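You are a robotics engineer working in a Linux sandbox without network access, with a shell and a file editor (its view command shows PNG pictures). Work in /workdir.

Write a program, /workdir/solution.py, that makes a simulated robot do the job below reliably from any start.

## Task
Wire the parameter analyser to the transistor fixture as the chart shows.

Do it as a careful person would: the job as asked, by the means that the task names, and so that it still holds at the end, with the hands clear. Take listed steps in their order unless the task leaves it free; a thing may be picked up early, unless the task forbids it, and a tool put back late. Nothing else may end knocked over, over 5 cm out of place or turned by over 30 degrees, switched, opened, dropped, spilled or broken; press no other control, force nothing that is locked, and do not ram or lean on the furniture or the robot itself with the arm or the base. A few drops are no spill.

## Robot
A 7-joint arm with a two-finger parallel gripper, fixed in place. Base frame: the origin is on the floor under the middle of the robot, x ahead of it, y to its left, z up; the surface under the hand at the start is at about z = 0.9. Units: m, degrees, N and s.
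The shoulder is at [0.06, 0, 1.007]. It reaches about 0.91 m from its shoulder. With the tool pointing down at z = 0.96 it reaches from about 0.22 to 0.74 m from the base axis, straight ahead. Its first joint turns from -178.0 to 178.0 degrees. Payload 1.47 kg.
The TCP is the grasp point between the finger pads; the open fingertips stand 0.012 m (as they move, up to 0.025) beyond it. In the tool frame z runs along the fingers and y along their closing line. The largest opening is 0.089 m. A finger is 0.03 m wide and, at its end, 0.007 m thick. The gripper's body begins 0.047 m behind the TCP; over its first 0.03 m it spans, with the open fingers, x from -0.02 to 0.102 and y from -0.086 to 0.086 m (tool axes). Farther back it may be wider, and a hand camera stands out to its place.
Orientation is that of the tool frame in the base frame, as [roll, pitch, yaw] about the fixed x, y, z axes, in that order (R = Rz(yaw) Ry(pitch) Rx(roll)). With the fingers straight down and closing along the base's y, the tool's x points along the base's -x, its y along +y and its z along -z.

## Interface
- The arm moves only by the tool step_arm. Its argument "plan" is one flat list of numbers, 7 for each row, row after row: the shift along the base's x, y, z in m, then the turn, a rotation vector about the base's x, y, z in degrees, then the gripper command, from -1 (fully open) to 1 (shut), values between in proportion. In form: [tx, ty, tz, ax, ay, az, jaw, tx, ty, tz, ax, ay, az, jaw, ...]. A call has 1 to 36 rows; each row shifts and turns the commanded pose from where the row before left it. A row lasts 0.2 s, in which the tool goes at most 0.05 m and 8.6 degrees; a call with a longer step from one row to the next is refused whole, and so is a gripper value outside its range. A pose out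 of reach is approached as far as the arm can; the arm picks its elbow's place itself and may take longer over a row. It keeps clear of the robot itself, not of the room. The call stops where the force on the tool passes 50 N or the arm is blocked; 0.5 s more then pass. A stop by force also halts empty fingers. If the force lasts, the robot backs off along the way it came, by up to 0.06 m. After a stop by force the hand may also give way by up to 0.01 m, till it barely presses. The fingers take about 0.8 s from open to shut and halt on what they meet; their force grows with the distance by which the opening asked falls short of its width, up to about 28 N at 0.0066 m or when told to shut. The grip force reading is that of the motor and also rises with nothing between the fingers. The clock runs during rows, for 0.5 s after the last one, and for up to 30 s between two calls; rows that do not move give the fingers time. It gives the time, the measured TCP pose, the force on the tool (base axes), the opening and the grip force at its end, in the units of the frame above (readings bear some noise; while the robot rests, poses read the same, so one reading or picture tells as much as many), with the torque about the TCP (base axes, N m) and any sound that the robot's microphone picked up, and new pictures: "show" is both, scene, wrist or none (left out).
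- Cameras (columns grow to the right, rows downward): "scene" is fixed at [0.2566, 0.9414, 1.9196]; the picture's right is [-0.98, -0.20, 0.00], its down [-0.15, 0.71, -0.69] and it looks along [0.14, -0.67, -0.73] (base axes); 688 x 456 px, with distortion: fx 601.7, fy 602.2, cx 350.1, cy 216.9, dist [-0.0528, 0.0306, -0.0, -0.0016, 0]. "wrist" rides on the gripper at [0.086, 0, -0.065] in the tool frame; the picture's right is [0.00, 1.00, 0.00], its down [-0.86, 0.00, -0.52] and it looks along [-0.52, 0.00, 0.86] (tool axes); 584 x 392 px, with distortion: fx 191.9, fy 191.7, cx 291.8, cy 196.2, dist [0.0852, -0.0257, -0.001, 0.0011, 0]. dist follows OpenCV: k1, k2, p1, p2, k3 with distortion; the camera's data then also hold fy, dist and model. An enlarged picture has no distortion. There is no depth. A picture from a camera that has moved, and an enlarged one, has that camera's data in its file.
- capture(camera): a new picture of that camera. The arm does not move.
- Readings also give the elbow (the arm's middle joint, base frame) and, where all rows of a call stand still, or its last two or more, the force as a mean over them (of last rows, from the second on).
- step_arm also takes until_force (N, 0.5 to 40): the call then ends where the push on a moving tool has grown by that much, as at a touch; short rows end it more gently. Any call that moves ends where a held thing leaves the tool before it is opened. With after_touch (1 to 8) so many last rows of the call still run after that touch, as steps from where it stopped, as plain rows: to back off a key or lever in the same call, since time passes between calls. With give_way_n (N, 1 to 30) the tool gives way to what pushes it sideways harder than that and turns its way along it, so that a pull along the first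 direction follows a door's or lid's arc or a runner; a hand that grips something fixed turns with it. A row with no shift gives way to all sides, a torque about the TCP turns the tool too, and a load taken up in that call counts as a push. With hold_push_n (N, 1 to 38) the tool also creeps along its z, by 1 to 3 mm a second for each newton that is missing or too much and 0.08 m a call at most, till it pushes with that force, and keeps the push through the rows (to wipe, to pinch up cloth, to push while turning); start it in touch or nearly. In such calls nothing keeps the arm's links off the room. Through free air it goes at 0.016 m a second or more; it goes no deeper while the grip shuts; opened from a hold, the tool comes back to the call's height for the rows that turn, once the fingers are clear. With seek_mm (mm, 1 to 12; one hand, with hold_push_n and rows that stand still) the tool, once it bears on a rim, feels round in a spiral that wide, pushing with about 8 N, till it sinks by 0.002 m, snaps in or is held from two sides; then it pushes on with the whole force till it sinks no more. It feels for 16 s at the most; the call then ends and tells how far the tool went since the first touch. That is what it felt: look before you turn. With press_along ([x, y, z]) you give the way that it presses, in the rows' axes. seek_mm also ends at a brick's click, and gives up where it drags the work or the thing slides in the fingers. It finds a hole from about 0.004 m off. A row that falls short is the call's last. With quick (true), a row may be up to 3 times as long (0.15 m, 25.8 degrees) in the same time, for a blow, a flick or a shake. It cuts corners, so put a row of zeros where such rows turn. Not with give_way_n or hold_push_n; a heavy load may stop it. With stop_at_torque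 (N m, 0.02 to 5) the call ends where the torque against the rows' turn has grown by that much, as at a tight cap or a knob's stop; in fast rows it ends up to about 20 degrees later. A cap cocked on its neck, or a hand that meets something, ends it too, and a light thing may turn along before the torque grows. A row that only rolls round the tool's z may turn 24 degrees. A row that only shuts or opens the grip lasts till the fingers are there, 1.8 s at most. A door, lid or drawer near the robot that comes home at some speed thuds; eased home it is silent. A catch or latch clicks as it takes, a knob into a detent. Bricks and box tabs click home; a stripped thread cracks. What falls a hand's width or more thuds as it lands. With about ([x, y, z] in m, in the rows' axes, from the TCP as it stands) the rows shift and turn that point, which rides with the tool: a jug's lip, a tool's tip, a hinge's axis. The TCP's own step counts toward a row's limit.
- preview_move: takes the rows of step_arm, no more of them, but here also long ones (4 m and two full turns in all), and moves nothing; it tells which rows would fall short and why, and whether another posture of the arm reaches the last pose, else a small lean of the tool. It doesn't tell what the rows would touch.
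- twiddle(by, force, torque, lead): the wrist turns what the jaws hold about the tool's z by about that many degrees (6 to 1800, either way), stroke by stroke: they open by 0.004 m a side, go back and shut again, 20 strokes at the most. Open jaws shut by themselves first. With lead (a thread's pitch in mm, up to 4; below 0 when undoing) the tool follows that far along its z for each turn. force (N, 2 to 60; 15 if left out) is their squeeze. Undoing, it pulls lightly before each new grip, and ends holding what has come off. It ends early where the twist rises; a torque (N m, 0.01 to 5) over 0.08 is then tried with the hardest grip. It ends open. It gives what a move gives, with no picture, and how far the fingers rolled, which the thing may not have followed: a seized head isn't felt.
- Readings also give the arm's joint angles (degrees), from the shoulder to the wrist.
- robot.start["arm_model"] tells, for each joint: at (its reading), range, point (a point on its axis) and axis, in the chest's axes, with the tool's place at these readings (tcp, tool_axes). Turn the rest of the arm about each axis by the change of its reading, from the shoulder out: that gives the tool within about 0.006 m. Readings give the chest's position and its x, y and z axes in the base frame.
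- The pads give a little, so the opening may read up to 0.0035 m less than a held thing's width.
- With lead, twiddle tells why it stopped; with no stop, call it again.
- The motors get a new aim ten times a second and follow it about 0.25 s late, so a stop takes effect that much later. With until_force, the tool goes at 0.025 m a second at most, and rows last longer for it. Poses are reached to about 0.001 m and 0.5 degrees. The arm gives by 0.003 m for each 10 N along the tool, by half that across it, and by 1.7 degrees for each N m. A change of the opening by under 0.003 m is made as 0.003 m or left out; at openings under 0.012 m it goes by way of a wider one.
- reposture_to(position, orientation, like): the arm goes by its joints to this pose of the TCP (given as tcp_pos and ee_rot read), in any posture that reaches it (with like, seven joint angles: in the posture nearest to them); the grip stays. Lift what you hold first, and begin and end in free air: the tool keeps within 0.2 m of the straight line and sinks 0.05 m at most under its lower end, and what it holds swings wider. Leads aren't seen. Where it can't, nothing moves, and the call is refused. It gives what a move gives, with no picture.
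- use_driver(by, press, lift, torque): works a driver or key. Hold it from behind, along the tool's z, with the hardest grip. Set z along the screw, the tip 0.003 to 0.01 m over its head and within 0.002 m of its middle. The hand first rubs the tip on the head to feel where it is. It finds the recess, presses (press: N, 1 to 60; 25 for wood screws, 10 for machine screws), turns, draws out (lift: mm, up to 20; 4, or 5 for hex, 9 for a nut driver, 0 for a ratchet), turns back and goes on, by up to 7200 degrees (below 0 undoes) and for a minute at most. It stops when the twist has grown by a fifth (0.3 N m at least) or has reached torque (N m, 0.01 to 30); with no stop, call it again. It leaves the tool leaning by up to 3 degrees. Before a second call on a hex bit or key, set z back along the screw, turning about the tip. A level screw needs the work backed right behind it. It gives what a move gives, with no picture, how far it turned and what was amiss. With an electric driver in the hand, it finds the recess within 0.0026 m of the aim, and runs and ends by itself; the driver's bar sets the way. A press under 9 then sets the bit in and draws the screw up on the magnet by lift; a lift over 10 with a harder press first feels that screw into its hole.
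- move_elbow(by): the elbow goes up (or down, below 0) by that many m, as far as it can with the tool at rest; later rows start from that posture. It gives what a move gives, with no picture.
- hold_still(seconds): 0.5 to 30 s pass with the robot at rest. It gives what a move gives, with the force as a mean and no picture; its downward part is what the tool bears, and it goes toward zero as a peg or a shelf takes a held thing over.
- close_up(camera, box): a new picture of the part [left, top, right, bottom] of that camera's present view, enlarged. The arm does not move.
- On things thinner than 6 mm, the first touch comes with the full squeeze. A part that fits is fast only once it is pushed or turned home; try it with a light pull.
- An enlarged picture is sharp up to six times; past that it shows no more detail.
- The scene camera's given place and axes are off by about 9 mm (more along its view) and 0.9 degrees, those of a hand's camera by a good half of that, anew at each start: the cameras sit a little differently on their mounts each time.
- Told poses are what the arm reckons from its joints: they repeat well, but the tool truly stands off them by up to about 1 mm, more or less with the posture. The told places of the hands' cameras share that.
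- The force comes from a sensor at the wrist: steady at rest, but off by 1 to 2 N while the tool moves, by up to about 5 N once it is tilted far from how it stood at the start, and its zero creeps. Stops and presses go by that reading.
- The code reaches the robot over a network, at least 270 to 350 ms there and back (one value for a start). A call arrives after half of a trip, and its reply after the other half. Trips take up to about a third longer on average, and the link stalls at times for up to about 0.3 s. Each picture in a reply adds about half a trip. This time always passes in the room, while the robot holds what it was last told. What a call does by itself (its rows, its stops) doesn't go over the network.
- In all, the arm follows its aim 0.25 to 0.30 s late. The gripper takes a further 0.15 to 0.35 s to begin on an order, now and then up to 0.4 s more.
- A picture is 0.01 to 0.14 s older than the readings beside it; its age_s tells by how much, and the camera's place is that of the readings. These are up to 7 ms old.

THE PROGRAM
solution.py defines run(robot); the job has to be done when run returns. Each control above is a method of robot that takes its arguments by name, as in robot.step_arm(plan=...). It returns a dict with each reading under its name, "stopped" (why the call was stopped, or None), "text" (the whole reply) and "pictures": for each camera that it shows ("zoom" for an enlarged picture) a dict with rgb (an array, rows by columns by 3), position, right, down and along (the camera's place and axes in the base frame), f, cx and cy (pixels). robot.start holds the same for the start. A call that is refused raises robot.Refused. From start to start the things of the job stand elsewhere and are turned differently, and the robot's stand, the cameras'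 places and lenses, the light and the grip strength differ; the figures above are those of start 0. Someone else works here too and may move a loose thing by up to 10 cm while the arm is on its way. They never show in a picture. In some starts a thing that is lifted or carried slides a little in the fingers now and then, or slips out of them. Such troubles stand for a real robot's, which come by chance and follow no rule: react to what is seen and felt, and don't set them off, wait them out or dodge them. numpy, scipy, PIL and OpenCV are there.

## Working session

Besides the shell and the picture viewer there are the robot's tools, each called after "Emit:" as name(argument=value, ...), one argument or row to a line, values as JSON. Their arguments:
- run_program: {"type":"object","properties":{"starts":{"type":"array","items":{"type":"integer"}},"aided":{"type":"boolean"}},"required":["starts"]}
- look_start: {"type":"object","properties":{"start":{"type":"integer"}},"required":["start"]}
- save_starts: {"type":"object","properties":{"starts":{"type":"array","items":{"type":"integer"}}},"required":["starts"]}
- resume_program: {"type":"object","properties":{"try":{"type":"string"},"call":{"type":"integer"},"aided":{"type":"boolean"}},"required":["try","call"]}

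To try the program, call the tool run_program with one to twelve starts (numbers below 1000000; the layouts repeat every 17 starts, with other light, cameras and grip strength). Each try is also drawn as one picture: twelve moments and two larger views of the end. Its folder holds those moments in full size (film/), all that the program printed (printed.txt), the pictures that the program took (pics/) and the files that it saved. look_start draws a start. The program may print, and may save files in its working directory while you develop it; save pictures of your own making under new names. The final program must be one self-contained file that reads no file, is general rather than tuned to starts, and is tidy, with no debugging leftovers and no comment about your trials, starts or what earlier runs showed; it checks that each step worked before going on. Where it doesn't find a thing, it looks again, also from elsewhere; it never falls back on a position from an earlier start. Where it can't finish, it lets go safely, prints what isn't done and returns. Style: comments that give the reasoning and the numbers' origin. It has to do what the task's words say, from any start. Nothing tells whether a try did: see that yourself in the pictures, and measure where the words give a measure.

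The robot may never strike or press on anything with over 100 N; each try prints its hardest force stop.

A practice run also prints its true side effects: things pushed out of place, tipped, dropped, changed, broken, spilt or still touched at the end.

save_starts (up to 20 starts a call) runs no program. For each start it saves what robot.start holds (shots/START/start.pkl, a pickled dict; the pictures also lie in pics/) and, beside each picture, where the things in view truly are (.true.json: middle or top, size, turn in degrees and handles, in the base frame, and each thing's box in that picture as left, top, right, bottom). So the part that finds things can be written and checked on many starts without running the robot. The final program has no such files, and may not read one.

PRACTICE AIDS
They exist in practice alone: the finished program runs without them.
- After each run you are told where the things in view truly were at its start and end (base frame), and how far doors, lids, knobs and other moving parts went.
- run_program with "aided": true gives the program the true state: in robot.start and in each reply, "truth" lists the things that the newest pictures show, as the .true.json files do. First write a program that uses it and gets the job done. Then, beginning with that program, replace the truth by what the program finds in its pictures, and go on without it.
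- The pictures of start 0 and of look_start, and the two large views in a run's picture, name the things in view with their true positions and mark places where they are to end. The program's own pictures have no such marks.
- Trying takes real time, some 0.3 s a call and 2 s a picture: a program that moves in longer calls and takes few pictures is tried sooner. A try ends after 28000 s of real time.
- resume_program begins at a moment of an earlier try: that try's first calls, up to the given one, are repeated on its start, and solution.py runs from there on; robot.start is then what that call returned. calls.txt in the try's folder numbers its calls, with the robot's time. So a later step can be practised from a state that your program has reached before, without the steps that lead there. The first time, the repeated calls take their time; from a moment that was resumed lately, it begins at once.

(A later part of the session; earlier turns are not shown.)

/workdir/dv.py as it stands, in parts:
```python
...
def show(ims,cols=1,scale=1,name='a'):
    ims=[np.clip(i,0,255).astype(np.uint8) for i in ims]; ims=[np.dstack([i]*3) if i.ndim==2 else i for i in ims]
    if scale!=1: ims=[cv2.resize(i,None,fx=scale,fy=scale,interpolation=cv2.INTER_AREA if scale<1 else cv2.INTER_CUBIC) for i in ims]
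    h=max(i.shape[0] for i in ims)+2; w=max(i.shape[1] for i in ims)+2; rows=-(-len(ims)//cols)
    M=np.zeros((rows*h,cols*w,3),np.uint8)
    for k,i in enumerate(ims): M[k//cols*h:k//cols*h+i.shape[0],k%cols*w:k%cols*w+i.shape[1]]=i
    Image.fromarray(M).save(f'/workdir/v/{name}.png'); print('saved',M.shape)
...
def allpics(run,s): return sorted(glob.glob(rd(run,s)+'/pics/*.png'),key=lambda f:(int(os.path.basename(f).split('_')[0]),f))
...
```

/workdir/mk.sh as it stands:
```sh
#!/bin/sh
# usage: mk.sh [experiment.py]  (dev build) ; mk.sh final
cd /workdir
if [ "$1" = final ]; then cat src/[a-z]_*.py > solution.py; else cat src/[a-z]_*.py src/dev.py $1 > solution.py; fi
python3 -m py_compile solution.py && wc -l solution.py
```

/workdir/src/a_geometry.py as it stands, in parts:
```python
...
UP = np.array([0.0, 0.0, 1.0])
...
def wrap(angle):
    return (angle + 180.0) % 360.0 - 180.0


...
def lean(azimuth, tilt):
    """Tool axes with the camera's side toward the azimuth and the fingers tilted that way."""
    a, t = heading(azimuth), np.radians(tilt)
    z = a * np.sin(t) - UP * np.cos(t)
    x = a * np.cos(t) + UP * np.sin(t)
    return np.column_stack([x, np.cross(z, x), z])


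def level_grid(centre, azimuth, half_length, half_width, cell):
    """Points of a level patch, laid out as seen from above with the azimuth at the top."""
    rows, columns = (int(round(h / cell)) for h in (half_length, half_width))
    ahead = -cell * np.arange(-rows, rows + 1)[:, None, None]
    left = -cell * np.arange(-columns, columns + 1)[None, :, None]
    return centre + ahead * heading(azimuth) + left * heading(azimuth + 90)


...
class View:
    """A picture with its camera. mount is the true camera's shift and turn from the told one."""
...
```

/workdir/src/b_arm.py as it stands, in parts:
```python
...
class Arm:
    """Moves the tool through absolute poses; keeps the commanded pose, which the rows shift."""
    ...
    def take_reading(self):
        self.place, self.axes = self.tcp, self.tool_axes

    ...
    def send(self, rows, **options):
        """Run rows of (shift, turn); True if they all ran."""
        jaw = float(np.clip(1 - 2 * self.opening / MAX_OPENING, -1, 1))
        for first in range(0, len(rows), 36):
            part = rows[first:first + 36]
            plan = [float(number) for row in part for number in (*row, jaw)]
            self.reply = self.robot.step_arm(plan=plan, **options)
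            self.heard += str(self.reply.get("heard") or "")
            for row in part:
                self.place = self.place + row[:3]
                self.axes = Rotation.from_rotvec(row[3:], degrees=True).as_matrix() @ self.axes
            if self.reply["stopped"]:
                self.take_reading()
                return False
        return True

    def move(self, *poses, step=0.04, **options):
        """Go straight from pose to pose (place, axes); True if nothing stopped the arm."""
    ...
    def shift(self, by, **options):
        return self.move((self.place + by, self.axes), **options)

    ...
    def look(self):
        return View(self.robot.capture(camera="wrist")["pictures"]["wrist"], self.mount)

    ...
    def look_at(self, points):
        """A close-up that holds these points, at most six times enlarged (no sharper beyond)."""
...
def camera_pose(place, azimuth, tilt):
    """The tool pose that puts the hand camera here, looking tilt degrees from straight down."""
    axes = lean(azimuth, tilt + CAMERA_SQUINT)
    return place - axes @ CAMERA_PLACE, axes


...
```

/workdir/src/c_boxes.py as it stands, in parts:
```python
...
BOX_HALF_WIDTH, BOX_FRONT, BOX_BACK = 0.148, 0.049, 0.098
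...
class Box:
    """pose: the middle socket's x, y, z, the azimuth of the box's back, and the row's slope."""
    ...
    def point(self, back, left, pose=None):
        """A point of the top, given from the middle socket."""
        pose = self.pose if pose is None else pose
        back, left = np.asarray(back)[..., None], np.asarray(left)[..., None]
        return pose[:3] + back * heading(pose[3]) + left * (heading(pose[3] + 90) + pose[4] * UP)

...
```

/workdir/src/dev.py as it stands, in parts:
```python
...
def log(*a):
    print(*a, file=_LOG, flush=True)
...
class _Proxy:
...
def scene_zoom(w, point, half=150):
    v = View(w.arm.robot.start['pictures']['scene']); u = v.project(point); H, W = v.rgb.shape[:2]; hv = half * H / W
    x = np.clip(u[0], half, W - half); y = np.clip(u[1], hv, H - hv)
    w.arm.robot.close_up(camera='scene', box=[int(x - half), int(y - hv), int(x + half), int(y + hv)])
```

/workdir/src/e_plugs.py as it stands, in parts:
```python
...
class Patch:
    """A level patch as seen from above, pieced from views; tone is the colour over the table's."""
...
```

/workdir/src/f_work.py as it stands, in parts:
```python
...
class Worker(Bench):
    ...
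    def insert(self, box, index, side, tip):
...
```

Emit:
run_program(
  starts=[0,10,11,14],
)

```text
start 0: the program ran to its end; ended at 118 s after 80 calls; force stops 1, the hardest at 87 N; side effects: none; picture: runs/014_start0/film.png
truly, at the start (base frame, m): red lead middle [0.335, -0.083, 0.902]; red plug middle [0.328, 0.249, 0.906], turned 1.0 degrees; red plug middle [0.341, -0.415, 0.906], turned -179.0 degrees; orange lead middle [0.477, -0.117, 0.902]; orange plug middle [0.453, 0.214, 0.906], turned 4.0 degrees; orange plug middle [0.498, -0.448, 0.906], turned -176.0 degrees; blue lead middle [0.288, -0.068, 0.902]; blue plug middle [0.29, 0.265, 0.906], turned -1.0 degrees; blue plug middle [0.283, -0.399, 0.906], turned 179.0 degrees; green lead middle [0.396, 0.073, 0.903]; green plug middle [0.355, 0.392, 0.906], turned -11.0 degrees; green plug middle [0.422, -0.252, 0.906], turned -174.0 degrees; yellow lead middle [0.56, 0.053, 0.903]; yellow plug middle [0.582, 0.384, 0.906], turned -3.0 degrees; yellow plug middle [0.546, -0.276, 0.906], turned -178.0 degrees; black lead middle [0.384, -0.002, 0.902]
truly, at the end (base frame, m): red lead middle [0.335, -0.083, 0.902]; red plug middle [0.328, 0.249, 0.906], turned 1.0 degrees; red plug middle [0.341, -0.415, 0.906], turned -179.0 degrees; orange lead middle [0.477, -0.117, 0.902]; orange plug middle [0.453, 0.214, 0.906], turned 4.0 degrees; orange plug middle [0.498, -0.448, 0.906], turned -176.0 degrees; blue lead middle [0.288, -0.068, 0.902]; blue plug middle [0.29, 0.265, 0.906], turned -1.0 degrees; blue plug middle [0.283, -0.399, 0.906], turned 179.0 degrees; green lead middle [0.396, 0.073, 0.903]; green plug middle [0.355, 0.392, 0.906], turned -11.0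 degrees; green plug middle [0.422, -0.252, 0.906], turned -174.0 degrees; yellow lead middle [0.572, 0.052, 0.903]; yellow plug middle [0.582, 0.384, 0.906], turned -3.0 degrees; yellow plug middle [0.562, -0.279, 0.907], turned 169.0 degrees; black lead middle [0.384, -0.002, 0.902]

start 10: the program ran to its end; ended at 67 s after 37 calls; force stops 0; side effects: none; picture: runs/014_start10/film.png
truly, at the start (base frame, m): red lead middle [0.317, 0.044, 0.903]; red plug middle [0.28, 0.374, 0.906], turned 6.0 degrees; red plug middle [0.351, -0.286, 0.906], turned -176.0 degrees; orange lead middle [0.435, -0.097, 0.902]; orange plug middle [0.441, 0.234, 0.906], turned -1.0 degrees; orange plug middle [0.425, -0.429, 0.906], turned 179.0 degrees; blue lead middle [0.331, -0.005, 0.902]; blue plug middle [0.342, 0.315, 0.906], turned 4.0 degrees; blue plug middle [0.307, -0.322, 0.906], turned -172.0 degrees; green lead middle [0.408, 0.008, 0.903]; green plug middle [0.406, 0.339, 0.906], turned 2.0 degrees; green plug middle [0.373, -0.322, 0.907], turned 168.0 degrees; yellow lead middle [0.597, -0.082, 0.902]; yellow plug middle [0.541, 0.245, 0.906], turned 10.0 degrees; yellow plug middle [0.656, -0.409, 0.907], turned -170.0 degrees; black lead middle [0.384, -0.097, 0.902]
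truly, at the end (base frame, m): red lead middle [0.317, 0.044, 0.903]; red plug middle [0.28, 0.374, 0.906], turned 6.0 degrees; red plug middle [0.351, -0.286, 0.906], turned -176.0 degrees; orange lead middle [0.435, -0.097, 0.902]; orange plug middle [0.441, 0.234, 0.906], turned -1.0 degrees; orange plug middle [0.425, -0.429, 0.906], turned 179.0 degrees; blue lead middle [0.331, -0.004, 0.902]; blue plug middle [0.342, 0.316, 0.906], turned 5.0 degrees; blue plug middle [0.307, -0.322, 0.906], turned -172.0 degrees; green lead middle [0.408, 0.008, 0.903]; green plug middle [0.406, 0.339, 0.906], turned 2.0 degrees; green plug middle [0.373, -0.322, 0.907], turned 168.0 degrees; yellow lead middle [0.57, -0.121, 0.903]; yellow plug middle [0.386, 0.038, 0.908], turned 16.0 degrees; yellow plug middle [0.656, -0.409, 0.907], turned -170.0 degrees; black lead middle [0.383, -0.097, 0.902]

start 11: the program ran to its end; ended at 77 s after 39 calls; force stops 0; side effects: none; picture: runs/014_start11/film.png
truly, at the start (base frame, m): red lead middle [0.374, 0.103, 0.902]; red plug middle [0.386, 0.435, 0.906], turned -2.0 degrees; red plug middle [0.362, -0.229, 0.906], turned 178.0 degrees; orange lead middle [0.499, -0.032, 0.902]; orange plug middle [0.494, 0.298, 0.906], turned -7.0 degrees; orange plug middle [0.503, -0.363, 0.906], turned -179.0 degrees; blue lead middle [0.332, 0.026, 0.902]; blue plug middle [0.329, 0.358, 0.906], turned 0.0 degrees; blue plug middle [0.332, -0.306, 0.906], turned -180.0 degrees; green lead middle [0.489, 0.058, 0.904]; green plug middle [0.477, 0.387, 0.906], turned -1.0 degrees; green plug middle [0.477, -0.269, 0.906], turned 180.0 degrees; yellow lead middle [0.631, -0.056, 0.902]; yellow plug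 middle [0.597, 0.274, 0.906], turned 6.0 degrees; yellow plug middle [0.668, -0.386, 0.906], turned -174.0 degrees; black lead middle [0.481, 0.111, 0.904]
truly, at the end (base frame, m): red lead middle [0.374, 0.103, 0.902]; red plug middle [0.386, 0.435, 0.906], turned -2.0 degrees; red plug middle [0.362, -0.229, 0.906], turned 178.0 degrees; orange lead middle [0.499, -0.032, 0.902]; orange plug middle [0.494, 0.298, 0.906], turned -7.0 degrees; orange plug middle [0.503, -0.363, 0.906], turned -179.0 degrees; blue lead middle [0.332, 0.026, 0.902]; blue plug middle [0.329, 0.358, 0.906], turned 0.0 degrees; blue plug middle [0.332, -0.306, 0.906], turned -180.0 degrees; green lead middle [0.489, 0.058, 0.904]; green plug middle [0.477, 0.387, 0.906], turned -1.0 degrees; green plug middle [0.477, -0.269, 0.906], turned 179.0 degrees; yellow lead middle [0.593, -0.126, 0.904]; yellow plug middle [0.409, -0.096, 0.909], turned 49.0 degrees; yellow plug middle [0.668, -0.386, 0.906], turned -174.0 degrees; black lead middle [0.481, 0.111, 0.904]

start 14: the program ran to its end; ended at 71 s after 37 calls; force stops 0; side effects: none; picture: runs/014_start14/film.png
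truly, at the start (base frame, m): red lead middle [0.38, 0.038, 0.902]; red plug middle [0.385, 0.371, 0.906], turned -1.0 degrees; red plug middle [0.376, -0.293, 0.906], turned 179.0 degrees; orange lead middle [0.501, -0.05, 0.902]; orange plug middle [0.517, 0.281, 0.906], turned -4.0 degrees; orange plug middle [0.483, -0.382, 0.906], turned 177.0 degrees; blue lead middle [0.347, -0.003, 0.902]; blue plug middle [0.346, 0.329, 0.906], turned 0.0 degrees; blue plug middle [0.344, -0.335, 0.906], turned 180.0 degrees; green lead middle [0.487, 0.116, 0.902]; green plug middle [0.521, 0.446, 0.906], turned -4.0 degrees; green plug middle [0.453, -0.214, 0.906], turned 174.0 degrees; yellow lead middle [0.65, -0.013, 0.902]; yellow plug middle [0.596, 0.314, 0.906], turned 10.0 degrees; yellow plug middle [0.706, -0.341, 0.908], turned -171.0 degrees; black lead middle [0.464, 0.043, 0.902]
truly, at the end (base frame, m): red lead middle [0.38, 0.038, 0.902]; red plug middle [0.385, 0.371, 0.906], turned -1.0 degrees; red plug middle [0.376, -0.293, 0.906], turned 179.0 degrees; orange lead middle [0.501, -0.05, 0.902]; orange plug middle [0.517, 0.281, 0.906], turned -4.0 degrees; orange plug middle [0.483, -0.382, 0.906], turned 177.0 degrees; blue lead middle [0.347, -0.003, 0.902]; blue plug middle [0.346, 0.329, 0.906], turned 0.0 degrees; blue plug middle [0.344, -0.335, 0.906], turned 180.0 degrees; green lead middle [0.487, 0.116, 0.902]; green plug middle [0.521, 0.446, 0.906], turned -4.0 degrees; green plug middle [0.453, -0.214, 0.906], turned 174.0 degrees; yellow lead middle [0.651, -0.013, 0.902]; yellow plug middle [0.602, 0.315, 0.906], turned 7.0 degrees; yellow plug middle [0.706, -0.341, 0.908], turned -171.0 degrees; black lead middle [0.464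, 0.043, 0.902]
```

```bash
cd /workdir; for s in 0 10 11 14; do echo == $s; head -1 runs/014_start$s/log.txt; sed -n '/^boxes/,$p' runs/014_start$s/log.txt | cut -c1-190 | grep -v 'close_up\|capture' | if [ $s = 0 ]; then grep -v '^   \..*\]  *$'; else cat; fi; done
```

```text
== 0
/workdir/runs/014_start0
boxes [[0.6240546326533768, 0.1298497573644933, 0.9713500381463795, -0.031560954229132174, -0.0011815804180927351], [0.624365851042146, -0.2098060148877137, 0.9563657059216188, -0.0325631988
white [0.5007 0.238  0.9074] 99.85458048882543
strain 0.0 [  -4.5416    0.1763  -21.6699   70.5363   30.6431  124.7351 -111.7429]
close [(array([0.501 , 0.2357, 0.9099]), np.float64(98.4), 0.95)]
grasp -10 0 50
   . 25 step 54.2 [0.5008, 0.217, 0.9277] F [0.2, -0.1, 0.8] w 0.0252 q [10, 4, -2, 129, 63, 57, -121] stopped in row 9: the force on the tool changed by as much a [pic]
touch [-0.4346  0.6777  0.1879]
   . 27 step 57.1 [0.5009, 0.2171, 0.9292] F [0.4, 0.3, 0.6] w 0.0132 q [10, 3, -2, 129, 63, 57, -121]  [pic]
width 0.0132
pull 1 [ 0.4382 -0.158   1.1717] f [-0.1  0.3 -0.3] 0.4 w 0.0132
pull 2 [ 0.4332 -0.168   1.1813] f [ 0.   0.2 -0.3] 0.4 w 0.0132
pull 3 [ 0.428  -0.1787  1.1914] f [-0.1  0.3 -0.3] 0.4 w 0.0132
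pull 4 [ 0.4237 -0.1894  1.2013] f [ 0.1  0.3 -0.8] 0.9 w 0.0132
pull 5 [ 0.4182 -0.1994  1.2098] f [ 0.8  0.6 -1.6] 1.9 w 0.0132
pull 6 [ 0.4145 -0.2096  1.2184] f [ 2.6  1.9 -5. ] 5.9 w 0.0132
pull 7 [ 0.4082 -0.2213  1.2307] f [ 0.6  0.5 -1.1] 1.3 w 0.0132
pull 8 [ 0.4034 -0.2319  1.2399] f [ 1.1  1.1 -1.7] 2.3 w 0.0132
pull 9 [ 0.4    -0.2412  1.2473] f [ 3.4  1.9 -5.8] 7.0 w 0.0132
pull 10 [ 0.3933 -0.2531  1.2598] f [ 0.5  0.8 -1.6] 1.9 w 0.0132
pull 11 [ 0.3889 -0.2629  1.2687] f [ 2.1  1.2 -3.6] 4.3 w 0.0132
pull 12 [ 0.3841 -0.2739  1.2782] f [ 2.6  1.4 -5.3] 6.1 w 0.0132
pull 13 [ 0.3786 -0.2853  1.2893] f [ 1.8  1.  -3. ] 3.6 w 0.0132
pull 14 [ 0.3729 -0.295   1.2967] f [ 1.7  0.5 -3.8] 4.2 w 0.0128
   . 50 step 85.6 [0.3734, -0.2948, 1.2967] F [2.3, 0.6, -4.3] w 0.0128 q [-69, 26, 36, 25, 6, 133, -91]  out of reach, approached as far as the arm can: row 1 (row 1: the arm is stretched; 
pull 15 [ 0.3734 -0.2948  1.2967] f [ 2.1  0.8 -4. ] 4.6 w 0.0128
   . 51 step 86.7 [0.3734, -0.2948, 1.2967] F [2.1, 0.8, -4.3] w 0.0128 q [-69, 26, 36, 25, 6, 133, -91]  out of reach, approached as far as the arm can: row 1 (row 1: the arm is stretched; 
pull 16 [ 0.3734 -0.2948  1.2967] f [ 1.9  1.  -4. ] 4.5 w 0.0128
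   . 54 step 88.7 [0.3724, -0.2954, 1.2969] F [2.4, 0.7, -4.1] w 0.0128 q [-69, 27, 36, 24, 6, 134, -91]  out of reach, approached as far as the arm can: row 1 (row 1: the arm is stretched; 
pull 17 [ 0.3724 -0.2954  1.2969] f [ 2.2  0.9 -3.8] 4.5 w 0.0128
   . 55 step 89.8 [0.3726, -0.2953, 1.2972] F [2.2, 0.8, -3.9] w 0.0128 q [-69, 27, 36, 24, 6, 134, -91]  out of reach, approached as far as the arm can: row 1 (row 1: the arm is stretched; 
pull 18 [ 0.3726 -0.2953  1.2972] f [ 2.   1.  -3.6] 4.2 w 0.0128
   . 56 step 90.9 [0.3726, -0.2953, 1.2972] F [2.4, 0.7, -4.3] w 0.0128 q [-69, 27, 36, 24, 6, 134, -91]  out of reach, approached as far as the arm can: row 1 (row 1: the arm is stretched; 
pull 19 [ 0.3726 -0.2953  1.2972] f [ 2.2  0.9 -4. ] 4.7 w 0.0128
   . 57 step 92.1 [0.3718, -0.296, 1.2972] F [2.1, 0.9, -4.0] w 0.0128 q [-68, 27, 36, 23, 5, 134, -91]  out of reach, approached as far as the arm can: row 1 (row 1: the arm is stretched; s
pull 20 [ 0.3718 -0.296   1.2972] f [ 1.9  1.1 -3.7] 4.3 w 0.0128
   . 60 step 94.4 [0.3712, -0.2969, 1.2969] F [2.1, 0.6, -3.5] w 0.0128 q [-69, 27, 37, 24, 5, 134, -90]  out of reach, approached as far as the arm can: row 1 (row 1: the arm is stretched; 
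pull 21 [ 0.3712 -0.2969  1.2969] f [ 1.9  0.8 -3.2] 3.8 w 0.0128
   . 61 step 95.5 [0.3712, -0.2969, 1.2967] F [1.9, 0.9, -3.5] w 0.0128 q [-69, 27, 37, 24, 5, 134, -90]  out of reach, approached as far as the arm can: row 1 (row 1: the arm is stretched; 
pull 22 [ 0.3712 -0.2969  1.2967] f [ 1.7  1.1 -3.2] 3.8 w 0.0128
   . 62 step 96.6 [0.3712, -0.2969, 1.2967] F [2.2, 0.5, -3.5] w 0.0128 q [-69, 27, 37, 24, 5, 134, -90]  out of reach, approached as far as the arm can: row 1 (row 1: the arm is stretched; 
pull 23 [ 0.3712 -0.2969  1.2967] f [ 2.   0.7 -3.2] 3.8 w 0.0128
   . 63 step 97.9 [0.3709, -0.298, 1.2965] F [1.9, 0.7, -3.7] w 0.0128 q [-69, 27, 37, 23, 4, 135, -90]  out of reach, approached as far as the arm can: row 1 (row 1: the arm is stretched; s
pull 24 [ 0.3709 -0.298   1.2965] f [ 1.7  0.9 -3.4] 3.9 w 0.0128
   . 66 step 100.1 [0.3708, -0.298, 1.2966] F [1.8, 0.6, -3.4] w 0.0128 q [-69, 27, 37, 23, 4, 135, -90]  out of reach, approached as far as the arm can: row 1 (row 1: the arm is stretched; 
pull 25 [ 0.3708 -0.298   1.2966] f [ 1.6  0.8 -3.1] 3.6 w 0.0128
   . 67 step 101.2 [0.3699, -0.2984, 1.2963] F [2.2, 0.6, -3.6] w 0.0128 q [-69, 27, 38, 23, 4, 134, -90]  out of reach, approached as far as the arm can: row 1 (row 1: the arm is stretched;
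pull 26 [ 0.3699 -0.2984  1.2963] f [ 2.   0.8 -3.3] 3.9 w 0.0128
   . 68 step 102.5 [0.3697, -0.2984, 1.2963] F [1.6, 0.8, -3.6] w 0.0128 q [-69, 27, 38, 23, 4, 135, -90]  out of reach, approached as far as the arm can: row 1 (row 1: the arm is stretched;
pull 27 [ 0.3697 -0.2984  1.2963] f [ 1.4  1.  -3.3] 3.7 w 0.0128
   . 69 step 103.8 [0.3697, -0.2984, 1.2963] F [1.7, 0.6, -3.9] w 0.0128 q [-69, 27, 38, 23, 4, 135, -90]  out of reach, approached as far as the arm can: row 1 (row 1: the arm is stretched;
pull 28 [ 0.3697 -0.2984  1.2963] f [ 1.5  0.8 -3.6] 4.0 w 0.0128
   . 72 step 105.8 [0.3687, -0.2994, 1.2962] F [1.6, 0.8, -3.8] w 0.0128 q [-71, 26, 39, 25, 5, 134, -90]  out of reach, approached as far as the arm can: row 1 (row 1: the arm is stretched;
pull 29 [ 0.3687 -0.2994  1.2962] f [ 1.4  1.  -3.5] 3.9 w 0.0128
   . 75 step 111.3 [0.496, 0.1434, 0.9289] F [-1.5, 0.1, 2.3] w 0.0128 q [-74, -38, 75, 130, 63, 68, -100] stopped in row 18: the force on the tool passed its limit at stops so far: 1, the h
   . 76 step 112.8 [0.4972, 0.1426, 0.929] F [0.1, -0.1, 0.2] w 0.03 q [-75, -38, 75, 130, 63, 68, -100]  stops so far: 1, the hardest at 87 N 
   . 77 step 114.2 [0.4966, 0.1425, 1.0288] F [-0.2, -0.4, -0.2] w 0.03 q [-71, -39, 63, 120, 55, 80, -93]  stops so far: 1, the hardest at 87 N 
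   . 78 repo 117.3 [0.38, -0.0003, 1.2601] F [-0.1, -0.5, -0.7] w 0.03 q [0, -45, 0, 117, 0, 77, 0]  stops so far: 1, the hardest at 87 N 
moved [array([0., 0., 0., 0., 0.]), array([0., 0., 0., 0., 0.])]
== 10
/workdir/runs/014_start10
boxes [[0.6269190494147195, 0.12941739524613483, 0.9707579873039476, -0.11179835002326477, 0.0001640247592909368], [0.6144686984774737, -0.1960029525312743, 0.9562318818560709, 1.16826530055
   . 18 repo 37.3 [0.3801, 0.0042, 1.2592] F [0.5, -0.1, -0.4] w 0.0116 q [1, -45, 0, 117, 0, 77, 0]  
yellow [0.5429 0.2447 0.9068] 99.10943761756499
strain 0.0 [  -3.459    -1.1249  -21.6075   72.2851   30.3452  123.4403 -110.3656]
   . 21 repo 42.5 [0.4265, -0.0348, 1.2591] F [0.1, -0.5, -0.3] w 0.0116 q [-4, -1, -20, 72, 30, 123, -110]  
   . 22 step 45.4 [0.5501, 0.2051, 1.021] F [0.2, -0.5, 0.2] w 0.0116 q [11, 8, -1, 102, 33, 71, -100]  
close [(array([0.5425, 0.2438, 0.9093]), np.float64(99.1), 0.97), (array([0.5476, 0.1999, 0.9093]), np.float64(-86.9), 0.52)]
grasp 0 -20 20
   . 24 step 48.1 [0.5336, 0.2386, 0.953] F [0.3, -0.7, -0.2] w 0.0205 q [18, 0, 4, 129, 29, 30, -102]  
   . 25 step 50.9 [0.5339, 0.2386, 0.9326] F [-0.2, -0.9, 0.7] w 0.0205 q [18, 1, 5, 130, 31, 27, -104] stopped in row 9: the force on the tool changed by as much a [pic]
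touch [0.8458 0.485  0.3419]
   . 26 step 52.1 [0.5343, 0.2387, 0.9335] F [0.3, -0.6, -0.2] w 0.0205 q [18, 1, 5, 130, 31, 28, -104]  
   . 27 step 53.8 [0.5344, 0.2386, 0.9346] F [0.5, -0.6, 2.0] w 0.0139 q [18, 1, 5, 130, 31, 28, -104]  [pic]
width 0.0139
   . 28 step 55.3 [0.4879, 0.2282, 0.9513] F [7.3, -14.1, -2.3] w 0.0139 q [19, -9, 5, 138, 29, 29, -99]  
   . 29 step 57.9 [0.4492, -0.0518, 1.1043] F [0.2, -0.7, -0.3] w 0.0 q [0, -21, -16, 118, 16, 78, -82] stopped in row 10: the held thing left the tool; the command heard: thud 
   . 30 step 59.2 [0.4451, -0.0627, 1.1139] F [0.3, -0.5, -0.1] w 0.0 q [-1, -21, -15, 117, 14, 79, -78]  
pull 1 [ 0.4451 -0.0627  1.1139] f [0.1 0.2 0.2] 0.3 w 0.0
   . 33 step 62.1 [0.4451, -0.063, 1.1137] F [0.4, -0.6, -0.1] w 0.03 q [-1, -21, -15, 116, 14, 79, -78]  
   . 34 step 63.7 [0.445, -0.0627, 1.2136] F [0.4, -0.7, -0.3] w 0.03 q [0, -16, -16, 96, 14, 95, -74]  
   . 35 repo 66.2 [0.3798, 0.0043, 1.2595] F [1.0, -1.0, -0.1] w 0.03 q [0, -45, 0, 117, 0, 77, 0]  
moved [array([0., 0., 0., 0., 0.]), array([0., 0., 0., 0., 0.])]
== 11
/workdir/runs/014_start11
boxes [[0.6752249922520535, 0.18113598683465476, 0.9706758997933397, -0.03239237495410358, 0.0006543081246815102], [0.6645147251738354, -0.1415470945990666, 0.9562080674667762, 0.64727104795
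   . 18 repo 41.1 [0.3798, 0.0057, 1.2591] F [-0.3, -0.7, -0.6] w 0.012 q [0, -45, 0, 117, 0, 77, 0]  
yellow [0.5979 0.2752 0.9067] 93.9143934269353
strain 0.0 [  -2.1732   -4.8778  -21.8193   76.7697   29.6452  119.6886 -105.3803]
   . 21 repo 46.4 [0.4233, -0.0336, 1.2593] F [-1.7, 0.2, 0.0] w 0.012 q [0, -4, -23, 76, 29, 119, -105]  
   . 22 step 50.3 [0.5998, 0.2362, 1.0204] F [-1.9, 0.0, -0.1] w 0.012 q [15, 16, -3, 92, 34, 69, -93]  
close [(array([0.5975, 0.2741, 0.9092]), np.float64(95.4), 0.95), (array([0.5997, 0.2301, 0.9092]), np.float64(-90.6), 0.53)]
grasp 0 -28 35
   . 24 step 53.5 [0.5843, 0.2615, 0.9536] F [-2.5, -0.4, -0.3] w 0.0212 q [17, 7, 3, 121, 62, 29, -133]  
   . 25 step 56.3 [0.5845, 0.2618, 0.9337] F [-2.4, -0.5, 0.1] w 0.0212 q [17, 9, 4, 121, 65, 28, -137] stopped in row 9: the force on the tool changed by as much a [pic]
touch [-0.4358  2.129   0.1975]
   . 26 step 58.4 [0.5846, 0.2618, 0.9337] F [-2.4, -0.4, -0.2] w 0.0212 q [17, 9, 4, 121, 65, 28, -137]  
   . 27 step 59.9 [0.5846, 0.262, 0.9341] F [-2.4, -0.4, 1.3] w 0.0144 q [17, 9, 4, 122, 66, 28, -138]  [pic]
width 0.0144
   . 28 step 61.5 [0.5372, 0.2548, 0.952] F [0.2, -8.5, -1.3] w 0.0136 q [18, 0, 5, 131, 66, 26, -135]  
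   . 29 step 64.4 [0.515, -0.0294, 1.093] F [-1.2, 0.2, -0.2] w 0.0132 q [-4, -10, -7, 111, 18, 73, -76]  
   . 30 step 65.8 [0.5099, -0.0383, 1.1031] F [-0.8, 0.3, -0.8] w 0.0132 q [-4, -11, -8, 109, 17, 75, -76]  
pull 1 [ 0.5099 -0.0383  1.1031] f [ 0.4  0.1 -0.6] 0.7 w 0.0132
   . 31 step 67.2 [0.5053, -0.0483, 1.1128] F [-0.3, 0.6, -1.6] w 0.0132 q [-5, -11, -9, 108, 17, 77, -77]  
pull 2 [ 0.5053 -0.0483  1.1128] f [ 0.9  0.4 -1.4] 1.7 w 0.0132
   . 32 step 68.6 [0.5001, -0.0592, 1.1224] F [-1.4, -0.4, -0.3] w 0.0 q [-5, -11, -10, 106, 17, 79, -78] stopped in row 2: the held thing left the tool; the commande heard: thud 
pull 3 [ 0.5001 -0.0592  1.1224] f [-0.2 -0.6 -0.1] 0.6 w 0.0
   . 35 step 71.5 [0.5002, -0.0591, 1.1225] F [-0.9, -0.2, -0.1] w 0.03 q [-5, -11, -10, 106, 17, 79, -78]  
   . 36 step 73.1 [0.4997, -0.0591, 1.2225] F [-1.1, -0.2, -0.3] w 0.03 q [-5, -6, -11, 84, 18, 96, -74]  
   . 37 repo 75.7 [0.3803, 0.0063, 1.2598] F [-0.2, -0.6, -0.7] w 0.03 q [1, -45, 0, 117, 0, 77, 0]  
moved [array([0., 0., 0., 0., 0.]), array([0., 0., 0., 0., 0.])]
== 14
/workdir/runs/014_start14
boxes [[0.6760531902818698, 0.18010886094997436, 0.9708130913887927, -0.14015351248651664, -0.001029092239725162], [0.6649964351720425, -0.14200774985990514, 0.9561218308586764, -0.738189638
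   . 18 repo 38.4 [0.3803, -0.0007, 1.2592] F [0.1, 0.2, 0.0] w 0.0115 q [0, -45, 0, 117, 0, 77, 0]  
yellow [0.5973 0.3147 0.9068] 96.99518698129839
strain 0.0 [  -3.8486   -2.0172  -21.7691   73.3309   30.2086  122.5506 -109.1037]
   . 21 repo 43.7 [0.4249, -0.0404, 1.2595] F [-0.4, -0.1, 0.6] w 0.0115 q [-3, -1, -22, 73, 30, 122, -109]  
   . 22 step 47.5 [0.602, 0.2753, 1.0211] F [-0.5, 0.3, 0.4] w 0.0115 q [16, 20, 0, 87, 33, 69, -91]  
close [(array([0.5972, 0.3137, 0.9093]), np.float64(98.5), 0.95), (array([0.6019, 0.2699, 0.9093]), np.float64(-87.5), 0.53)]
grasp 0 -28 35
   . 24 step 51.2 [0.5856, 0.3018, 0.9539] F [-0.3, 0.5, 0.3] w 0.0208 q [18, 11, 7, 117, 60, 28, -131]  
   . 25 step 54.0 [0.5856, 0.3016, 0.9328] F [-0.7, 0.2, 1.0] w 0.0208 q [17, 13, 8, 118, 63, 26, -135] stopped in row 9: the force on the tool changed by as much a [pic]
touch [ 0.6004  2.5015 -0.275 ]
   . 26 step 55.2 [0.5856, 0.3016, 0.9337] F [-0.3, 0.4, 0.6] w 0.0208 q [17, 13, 8, 118, 63, 26, -135]  
   . 27 step 57.0 [0.5859, 0.3022, 0.9369] F [-0.8, 1.0, 4.7] w 0.0 q [17, 12, 8, 118, 63, 27, -135]  [pic]
width 0.0
   . 28 step 58.4 [0.5358, 0.301, 0.9529] F [-0.6, 0.6, 0.3] w 0.0 q [19, 3, 9, 127, 64, 25, -133] stopped in row 2: the held thing left the tool; the commande 
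   . 29 step 61.5 [0.502, -0.0328, 1.1275] F [-0.1, 0.4, 0.0] w 0.0 q [-4, -12, -8, 106, 17, 79, -75]  
   . 30 step 62.9 [0.4965, -0.0431, 1.1375] F [-0.1, 0.1, 0.2] w 0.0 q [-5, -12, -9, 105, 17, 81, -76]  
pull 1 [ 0.4965 -0.0431  1.1375] f [ 0.  -0.3  0.2] 0.4 w 0.0
   . 33 step 65.6 [0.4965, -0.0431, 1.1376] F [-0.2, 0.3, 0.3] w 0.03 q [-5, -12, -9, 105, 17, 81, -76]  
   . 34 step 67.0 [0.4964, -0.043, 1.2367] F [-0.4, 0.3, 0.0] w 0.03 q [-5, -6, -10, 82, 18, 98, -72]  
   . 35 repo 69.6 [0.3806, 0.0002, 1.2602] F [0.0, 0.5, -0.1] w 0.03 q [0, -45, 0, 116, 0, 77, 0]  
moved [array([0., 0., 0., 0., 0.]), array([0., 0., 0., 0., 0.])]
```

```bash
cd /workdir && cat > /tmp/p.py <<'E'
import sys; sys.path.insert(0,'/workdir')
from dv import *
fs=allpics(14,0); print([os.path.basename(f) for f in fs])
z=[f for f in fs if 'zoom' in f]
ims=[np.array(Image.open(f).convert('RGB')) for f in (z[-9],z[-7],z[-5])]+[np.array(Image.open(allpics(14,s)[-2]).convert('RGB')) for s in (0,10,11)]
show([cv2.resize(i,(600,400)) for i in ims],3,1)
E
python3 /tmp/p.py
```

```text
['000_scene.png', '000_wrist.png', '004_wrist.png', '006_zoom.png', '009_zoom.png', '012_zoom.png', '016_zoom.png', '018_zoom.png', '021_zoom.png', '024_wrist.png', '026_zoom.png', '030_zoom.png', '033_wrist.png', '035_wrist.png', '044_zoom.png', '045_wrist.png', '051_zoom.png', '052_wrist.png', '058_zoom.png', '059_wrist.png', '065_zoom.png', '067_wrist.png', '073_zoom.png', '074_wrist.png', '080_zoom.png', '081_wrist.png', '087_zoom.png', '088_wrist.png', '090_zoom.png', '091_wrist.png', '098_wrist.png', '099_zoom.png']
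saved (804, 1806, 3)
```

View /workdir/v/a.png

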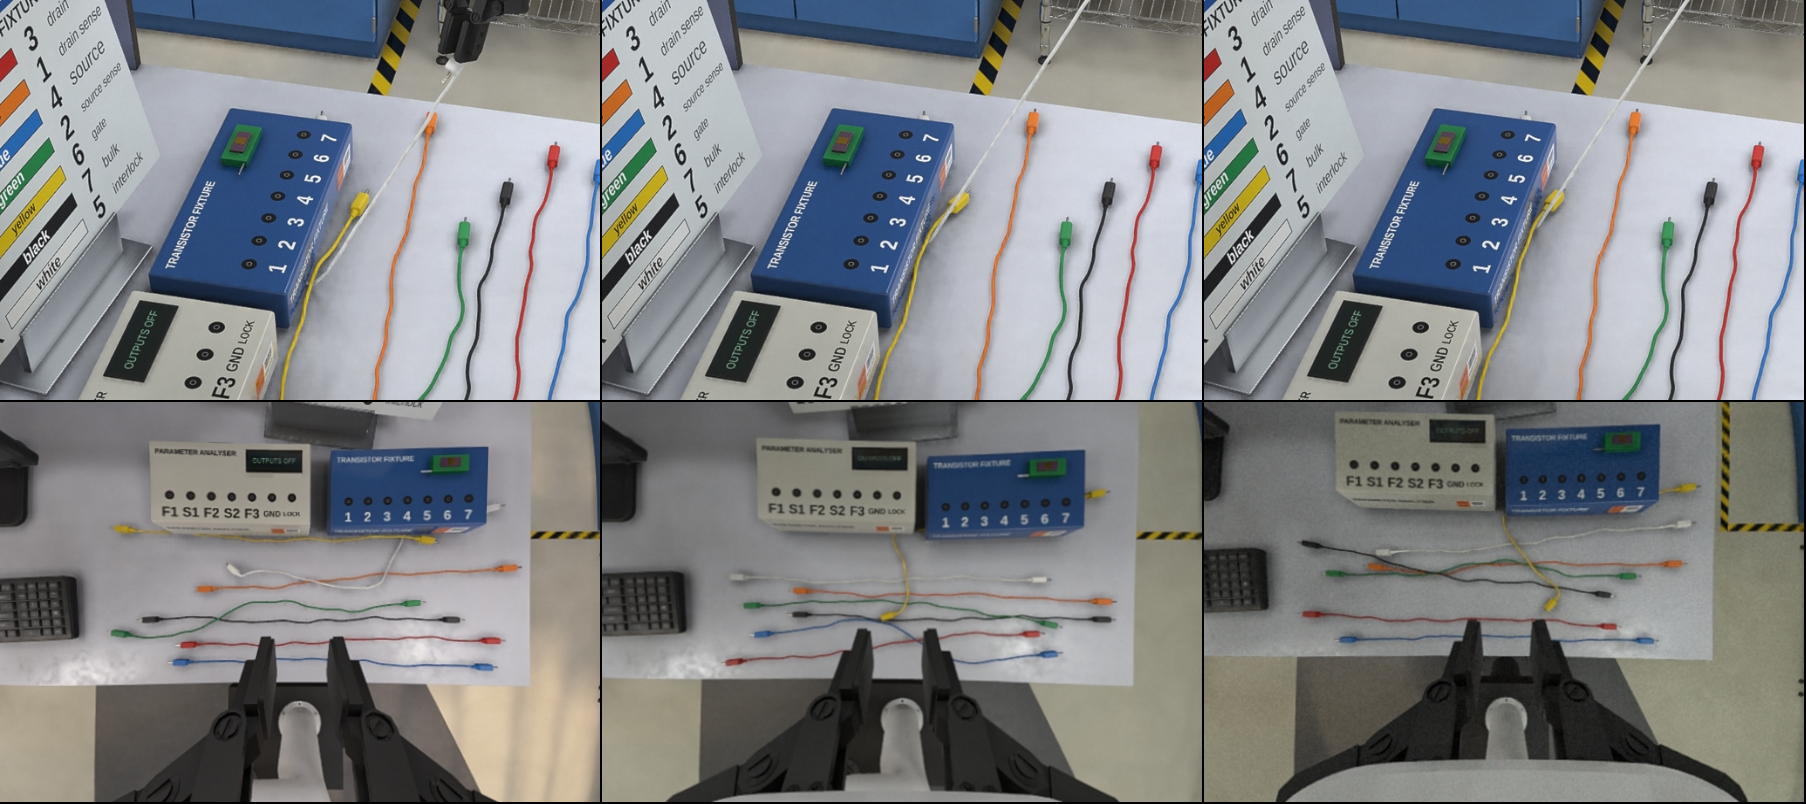

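```bash
cd /workdir && grep -m2 "out of reach" runs/014_start0/log.txt; sed -n 30,40p runs/014_start10/calls.txt; grep '^mount\|^boxes' runs/014_start10/log.txt
python3 - <<'E'
s=open('/workdir/src/b_arm.py').read()
s=s.replace('''            if self.reply["stopped"]:
                self.take_reading()
                return False
''','''            # Rows that fall short are not reported as a stop, but leave the tool elsewhere too.
            if self.reply["stopped"] or "out of reach" in self.reply["text"] or np.linalg.norm(self.tcp - self.place) > 0.04:
                self.take_reading()
                return False
''')
open('/workdir/src/b_arm.py','w').write(s)
E
cat > e_res.py <<'E'
import re,ast
def restore(robot,name):
    t=open('/workdir/runs/'+name+'/log.txt').read()
    import pickle
    st=pickle.load(open('/workdir/shots/0/start.pkl','rb'))
    p=_Proxy(robot); p.start=dict(robot.start)
    for k in ('arm_model',): p.start.setdefault(k,st[k])
    if 'wrist' not in (p.start.get('pictures') or {}): p.start['pictures']=dict(wrist=robot.capture(camera='wrist')['pictures']['wrist'],scene=robot.capture(camera='scene')['pictures']['scene'])
    w=Worker(Arm(p)); w.arm.mount=np.array(ast.literal_eval(re.search(r'mount (\[.*\])',t).group(1)))
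    m=re.search(r'boxes (\[\[.*\]\]) table (\S+) az (\S+)',t); b=ast.literal_eval(m.group(1)); w.table=float(m.group(2)); w.azimuth=float(m.group(3))
    w.boxes=[Box('analyser',.07,b[0]),Box('fixture',.055,b[1])]
    log('mount',w.arm.mount.tolist()); log('boxes',[x.pose.tolist() for x in w.boxes],'table',w.table,'az',w.azimuth)
    return w
E
cat e_res.py > e_cord.py; cat >> e_cord.py <<'E'
def cord_points(patch,colour):
    paint=patch.paint(colour); c=patch.cell
    inner=cv2.distanceTransform(np.uint8(paint>0.5),cv2.DIST_L2,5)*c
    gx,gy=(cv2.Sobel(cv2.GaussianBlur(paint,(0,0),0.001/c),-1,*d) for d in ((1,0),(0,1)))
    t=(gx+1j*gy)**2; s=0.006/c
    m=ndimage.gaussian_filter(t,s); coh=np.abs(m)/(ndimage.gaussian_filter(np.abs(t),s)+1e-6)
    mid=(inner>=ndimage.maximum_filter(inner,3)-1e-5)&(inner>0.0012)&(inner<0.003)&(coh>0.85)
    az=patch.azimuth-np.degrees(np.angle(m[mid]))/2
    return patch.grid[mid],az
def run(robot):
    w=restore(robot,'014_start10'); arm=w.arm
    guess=np.array([0.505,0.01,w.table+0.002])
    arm.opening=0.012
    arm.move(camera_pose(guess+UP*0.22,0,0))
    grid=level_grid(guess,0,0.06,0.085,0.0005)
    patch=Patch([arm.look_at(grid[::len(grid)-1,::grid.shape[1]-1])],grid,w.hidden)
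    pts,az=cord_points(patch,'yellow'); k=np.argmin(np.linalg.norm(pts-guess,axis=1)); p=pts[k]; a=wrap(az[k]*2)/2
    log('cord',p,a,len(pts))
    axes=lean(a,0); place=np.r_[p[:2],w.table]-axes@[0,0,0.024]
    arm.opening=0.014
    arm.move((place+UP*0.06,axes),(place+UP*0.015,axes))
    arm.move((place-UP*0.005,axes),step=0.003,until_force=3,show='wrist')
    v=View(arm.reply['pictures']['wrist'],arm.mount); log('touch',(v.tcp-place)*1000)
    arm.place,arm.axes=v.tcp,v.tool_axes; arm.shift(UP*0.0005)
    arm.opening=0.0; arm.send([np.zeros(6)]); log('width',arm.width,arm.reply['grip_force'])
    arm.shift(UP*0.02+w.ahead*0.005); arm.look_at(arm.tcp+np.array([[0.03,0.03,0],[-0.03,-0.03,-0.05]])); zero=arm.force
    fx=w.boxes[1]
    P1=fx.point(-BOX_FRONT,-BOX_HALF_WIDTH)-UP*fx.height; u=np.array([-0.68,-0.25,0.68])
    a=np.array([0.535,-0.005,0.945]); arm.move((a,axes)); b=P1+0.52*u; n=int(np.linalg.norm(b-a)/0.015)
    for k in range(1,n+1):
        ok=arm.move((a+(b-a)*k/n,axes),step=0.008); f=arm.force-zero
        log('pull',k,arm.tcp,'f',f,round(np.linalg.norm(f),1),'w',arm.width)
        if k%6==0: scene_zoom(w,fx.centre,130)
        if not ok or np.linalg.norm(f)>38: break
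    scene_zoom(w,fx.centre,130); arm.look()
E
./mk.sh e_cord.py
```

```text
   . 50 step 85.6 [0.3734, -0.2948, 1.2967] F [2.3, 0.6, -4.3] w 0.0128 q [-69, 26, 36, 25, 6, 133, -91]  out of reach, approached as far as the arm can: row 1 (row 1: the arm is stretched; short by 0.01 m and 0.0 degrees) 
   . 51 step 86.7 [0.3734, -0.2948, 1.2967] F [2.1, 0.8, -4.3] w 0.0128 q [-69, 26, 36, 25, 6, 133, -91]  out of reach, approached as far as the arm can: row 1 (row 1: the arm is stretched; short by 0.007 m and 0.0 degrees) 
30 59.2 s step_arm
31 59.5 s close_up
32 60.0 s capture
33 62.1 s step_arm
34 63.7 s step_arm
35 66.2 s reposture_to
36 66.6 s capture
37 67.1 s close_up
mount [0.002294831331384281, -0.0004928956648569854, 0.000472062307980222, -0.006008723984989303, 0.0006894712124524975, 0.0014762484549035008]
boxes [[0.6269190494147195, 0.12941739524613483, 0.9707579873039476, -0.11179835002326477, 0.0001640247592909368], [0.6144686984774737, -0.1960029525312743, 0.9562318818560709, 1.1682653005551773, -0.0005987143713096262]] table 0.9002579873039476 az 0.6094376175656523
999 solution.py
```

Emit:
resume_program(
  try="014_start10",
  call=35,
)

```text
start 10: the program ran to its end; ended at 141 s after 63 calls; force stops 0; side effects: iv yellow lead is still touched; picture: runs/015_start10/film.png
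truly, at the start (base frame, m): red lead middle [0.317, 0.044, 0.903]; red plug middle [0.28, 0.374, 0.906], turned 6.0 degrees; red plug middle [0.351, -0.286, 0.906], turned -176.0 degrees; orange lead middle [0.435, -0.097, 0.902]; orange plug middle [0.441, 0.234, 0.906], turned -1.0 degrees; orange plug middle [0.425, -0.429, 0.906], turned 179.0 degrees; blue lead middle [0.331, -0.005, 0.902]; blue plug middle [0.342, 0.315, 0.906], turned 4.0 degrees; blue plug middle [0.307, -0.322, 0.906], turned -172.0 degrees; green lead middle [0.408, 0.008, 0.903]; green plug middle [0.406, 0.339, 0.906], turned 2.0 degrees; green plug middle [0.373, -0.322, 0.907], turned 168.0 degrees; yellow lead middle [0.597, -0.082, 0.902]; yellow plug middle [0.541, 0.245, 0.906], turned 10.0 degrees; yellow plug middle [0.656, -0.409, 0.907], turned -170.0 degrees; black lead middle [0.384, -0.097, 0.902]
truly, at the end (base frame, m): red lead middle [0.317, 0.044, 0.903]; red plug middle [0.28, 0.374, 0.906], turned 6.0 degrees; red plug middle [0.351, -0.286, 0.906], turned -176.0 degrees; orange lead middle [0.428, -0.097, 0.902]; orange plug middle [0.441, 0.234, 0.906], turned -1.0 degrees; blue lead middle [0.331, -0.004, 0.902]; blue plug middle [0.342, 0.316, 0.906], turned 5.0 degrees; blue plug middle [0.307, -0.322, 0.906], turned -172.0 degrees; green lead middle [0.408, 0.008, 0.903]; green plug middle [0.406, 0.339, 0.906], turned 2.0 degrees; green plug middle [0.373, -0.322, 0.907], turned 168.0 degrees; yellow lead middle [0.315, -0.456, 1.077]; yellow plug middle [0.176, -0.488, 1.114], turned 87.0 degrees; yellow plug middle [0.562, -0.432, 0.912], turned -94.0 degrees; black lead middle [0.383, -0.097, 0.902]; black plug middle [0.387, 0.235, 0.906], turned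 0.0 degrees
```

```bash
cd /workdir && grep -v '^   \.' runs/015_start10/log.txt | cut -c1-150; cat > /tmp/p.py <<'E'
import sys; sys.path.insert(0,'/workdir')
from dv import *
fs=allpics(15,10); print([os.path.basename(f) for f in fs])
z=[f for f in fs if 'zoom' in f]
ims=[np.array(Image.open(f).convert('RGB')) for f in z[-9:]]
show([cv2.resize(i,(500,333)) for i in ims],3,1)
E
python3 /tmp/p.py
```

```text
mount [0.002294831331384281, -0.0004928956648569854, 0.000472062307980222, -0.006008723984989303, 0.0006894712124524975, 0.0014762484549035008]
boxes [[0.6269190494147195, 0.12941739524613483, 0.9707579873039476, -0.11179835002326477, 0.0001640247592909368], [0.6144686984774737, -0.19600295253
cord [0.507  0.     0.9023] 14.744827 87
touch [ 1.2463 -0.3125  0.8018]
width 0.0026 27.6
pull 1 [ 0.527  -0.0151  0.9513] f [ 0.4  1.  -0.5] 1.2 w 0.0026
pull 2 [ 0.5203 -0.0249  0.9576] f [ 3.5  3.  -3.8] 6.0 w 0.0026
pull 3 [ 0.5132 -0.0354  0.9643] f [ 4.2  3.6 -4.6] 7.2 w 0.0026
pull 4 [ 0.5071 -0.0454  0.9708] f [ 6.6  4.7 -6.8] 10.6 w 0.0026
pull 5 [ 0.4983 -0.0573  0.9779] f [ 5.8  4.  -6.2] 9.4 w 0.0026
pull 6 [ 0.4902 -0.0706  0.9891] f [-0.9 -0.6  0.5] 1.2 w 0.0026
pull 7 [ 0.4829 -0.0819  0.9956] f [-0.3  0.1  0.1] 0.3 w 0.0026
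pull 8 [ 0.4763 -0.0904  1.001 ] f [ 4.4  2.5 -3.7] 6.3 w 0.0026
pull 9 [ 0.469  -0.1015  1.0072] f [ 4.7  3.7 -5.3] 8.0 w 0.0026
pull 10 [ 0.4611 -0.1125  1.0144] f [ 3.3  3.5 -4.9] 6.9 w 0.0026
pull 11 [ 0.4539 -0.1233  1.021 ] f [ 2.9  3.5 -5.5] 7.1 w 0.0026
pull 12 [ 0.4464 -0.1342  1.0281] f [ 2.6  3.2 -6.1] 7.4 w 0.0026
pull 13 [ 0.4385 -0.1457  1.0345] f [ 2.   3.4 -6.5] 7.6 w 0.0026
pull 14 [ 0.4312 -0.1563  1.0421] f [ 2.3  3.  -6.6] 7.6 w 0.0026
pull 15 [ 0.4231 -0.1675  1.0483] f [ 1.7  3.1 -6.9] 7.8 w 0.0026
pull 16 [ 0.416  -0.1789  1.055 ] f [ 1.5  2.3 -7.7] 8.2 w 0.0026
pull 17 [ 0.4083 -0.1901  1.0643] f [ 0.8  1.5 -7.7] 7.9 w 0.0026
pull 18 [ 0.4017 -0.2028  1.0736] f [  0.7   0.6 -12. ] 12.0 w 0.0026
pull 19 [ 0.3943 -0.2141  1.0818] f [  0.7   0.5 -10.5] 10.5 w 0.0026
pull 20 [ 0.3865 -0.2244  1.0881] f [  1.2  -0.1 -13.1] 13.2 w 0.0026
pull 21 [ 0.3791 -0.2357  1.0943] f [  1.7  -0.4 -14.1] 14.2 w 0.0026
pull 22 [ 0.3715 -0.2469  1.1021] f [  1.9  -1.4 -14.4] 14.6 w 0.0026
pull 23 [ 0.3645 -0.258   1.1091] f [  2.8  -1.4 -14.9] 15.2 w 0.0026
pull 24 [ 0.3576 -0.2686  1.1167] f [  3.1  -1.1 -14.8] 15.2 w 0.0026
pull 25 [ 0.3502 -0.2794  1.1236] f [  3.8  -1.1 -14.8] 15.3 w 0.0026
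pull 26 [ 0.3438 -0.2907  1.1315] f [  4.6  -0.8 -14.5] 15.2 w 0.0026
pull 27 [ 0.3366 -0.3014  1.1384] f [  5.3  -0.8 -15.6] 16.5 w 0.0026
pull 28 [ 0.328  -0.3125  1.1449] f [  3.7  -0.7 -15.1] 15.6 w 0.0026
pull 29 [ 0.3215 -0.3225  1.1522] f [  3.6  -0.4 -16. ] 16.4 w 0.0026
pull 30 [ 0.3141 -0.3337  1.16  ] f [  4.   -0.3 -16.3] 16.8 w 0.0026
pull 31 [ 0.3071 -0.345   1.1661] f [  4.2  -0.7 -16.1] 16.7 w 0.0026
pull 32 [ 0.3    -0.3566  1.1742] f [  4.8  -0.2 -16. ] 16.7 w 0.0026
pull 33 [ 0.2929 -0.3667  1.181 ] f [  4.4   0.  -16.7] 17.3 w 0.0026
pull 34 [ 0.2852 -0.3779  1.1886] f [  4.2  -0.1 -16.6] 17.1 w 0.0026
pull 35 [ 0.2786 -0.3892  1.1959] f [  4.4  -0.1 -16.7] 17.3 w 0.0026
pull 36 [ 0.2716 -0.3993  1.2028] f [  3.9   0.7 -16.3] 16.8 w 0.0026
pull 37 [ 0.2638 -0.4112  1.2098] f [  3.8   0.7 -17.3] 17.7 w 0.0026
pull 38 [ 0.2574 -0.4222  1.2174] f [  4.1   0.5 -16.7] 17.2 w 0.0026
pull 39 [ 0.2503 -0.4334  1.2245] f [  3.7   0.6 -16.8] 17.2 w 0.0026
pull 40 [ 0.2425 -0.4453  1.2312] f [  3.9   0.5 -16.7] 17.2 w 0.0026
pull 41 [ 0.235  -0.4565  1.2404] f [  4.1   0.7 -15.8] 16.3 w 0.0026
pull 42 [ 0.228  -0.4682  1.2481] f [  4.3   1.1 -16.7] 17.3 w 0.0026
pull 43 [ 0.2212 -0.4747  1.2523] f [  4.1   1.1 -16.8] 17.3 w 0.0026
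['047_wrist.png', '048_scene.png', '050_zoom.png', '053_wrist.png', '058_zoom.png', '068_zoom.png', '076_zoom.png', '084_zoom.png', '093_zoom.png', '101_zoom.png', '109_zoom.png', '117_zoom.png', '120_zoom.png', '121_wrist.png']
saved (1005, 1506, 3)
```

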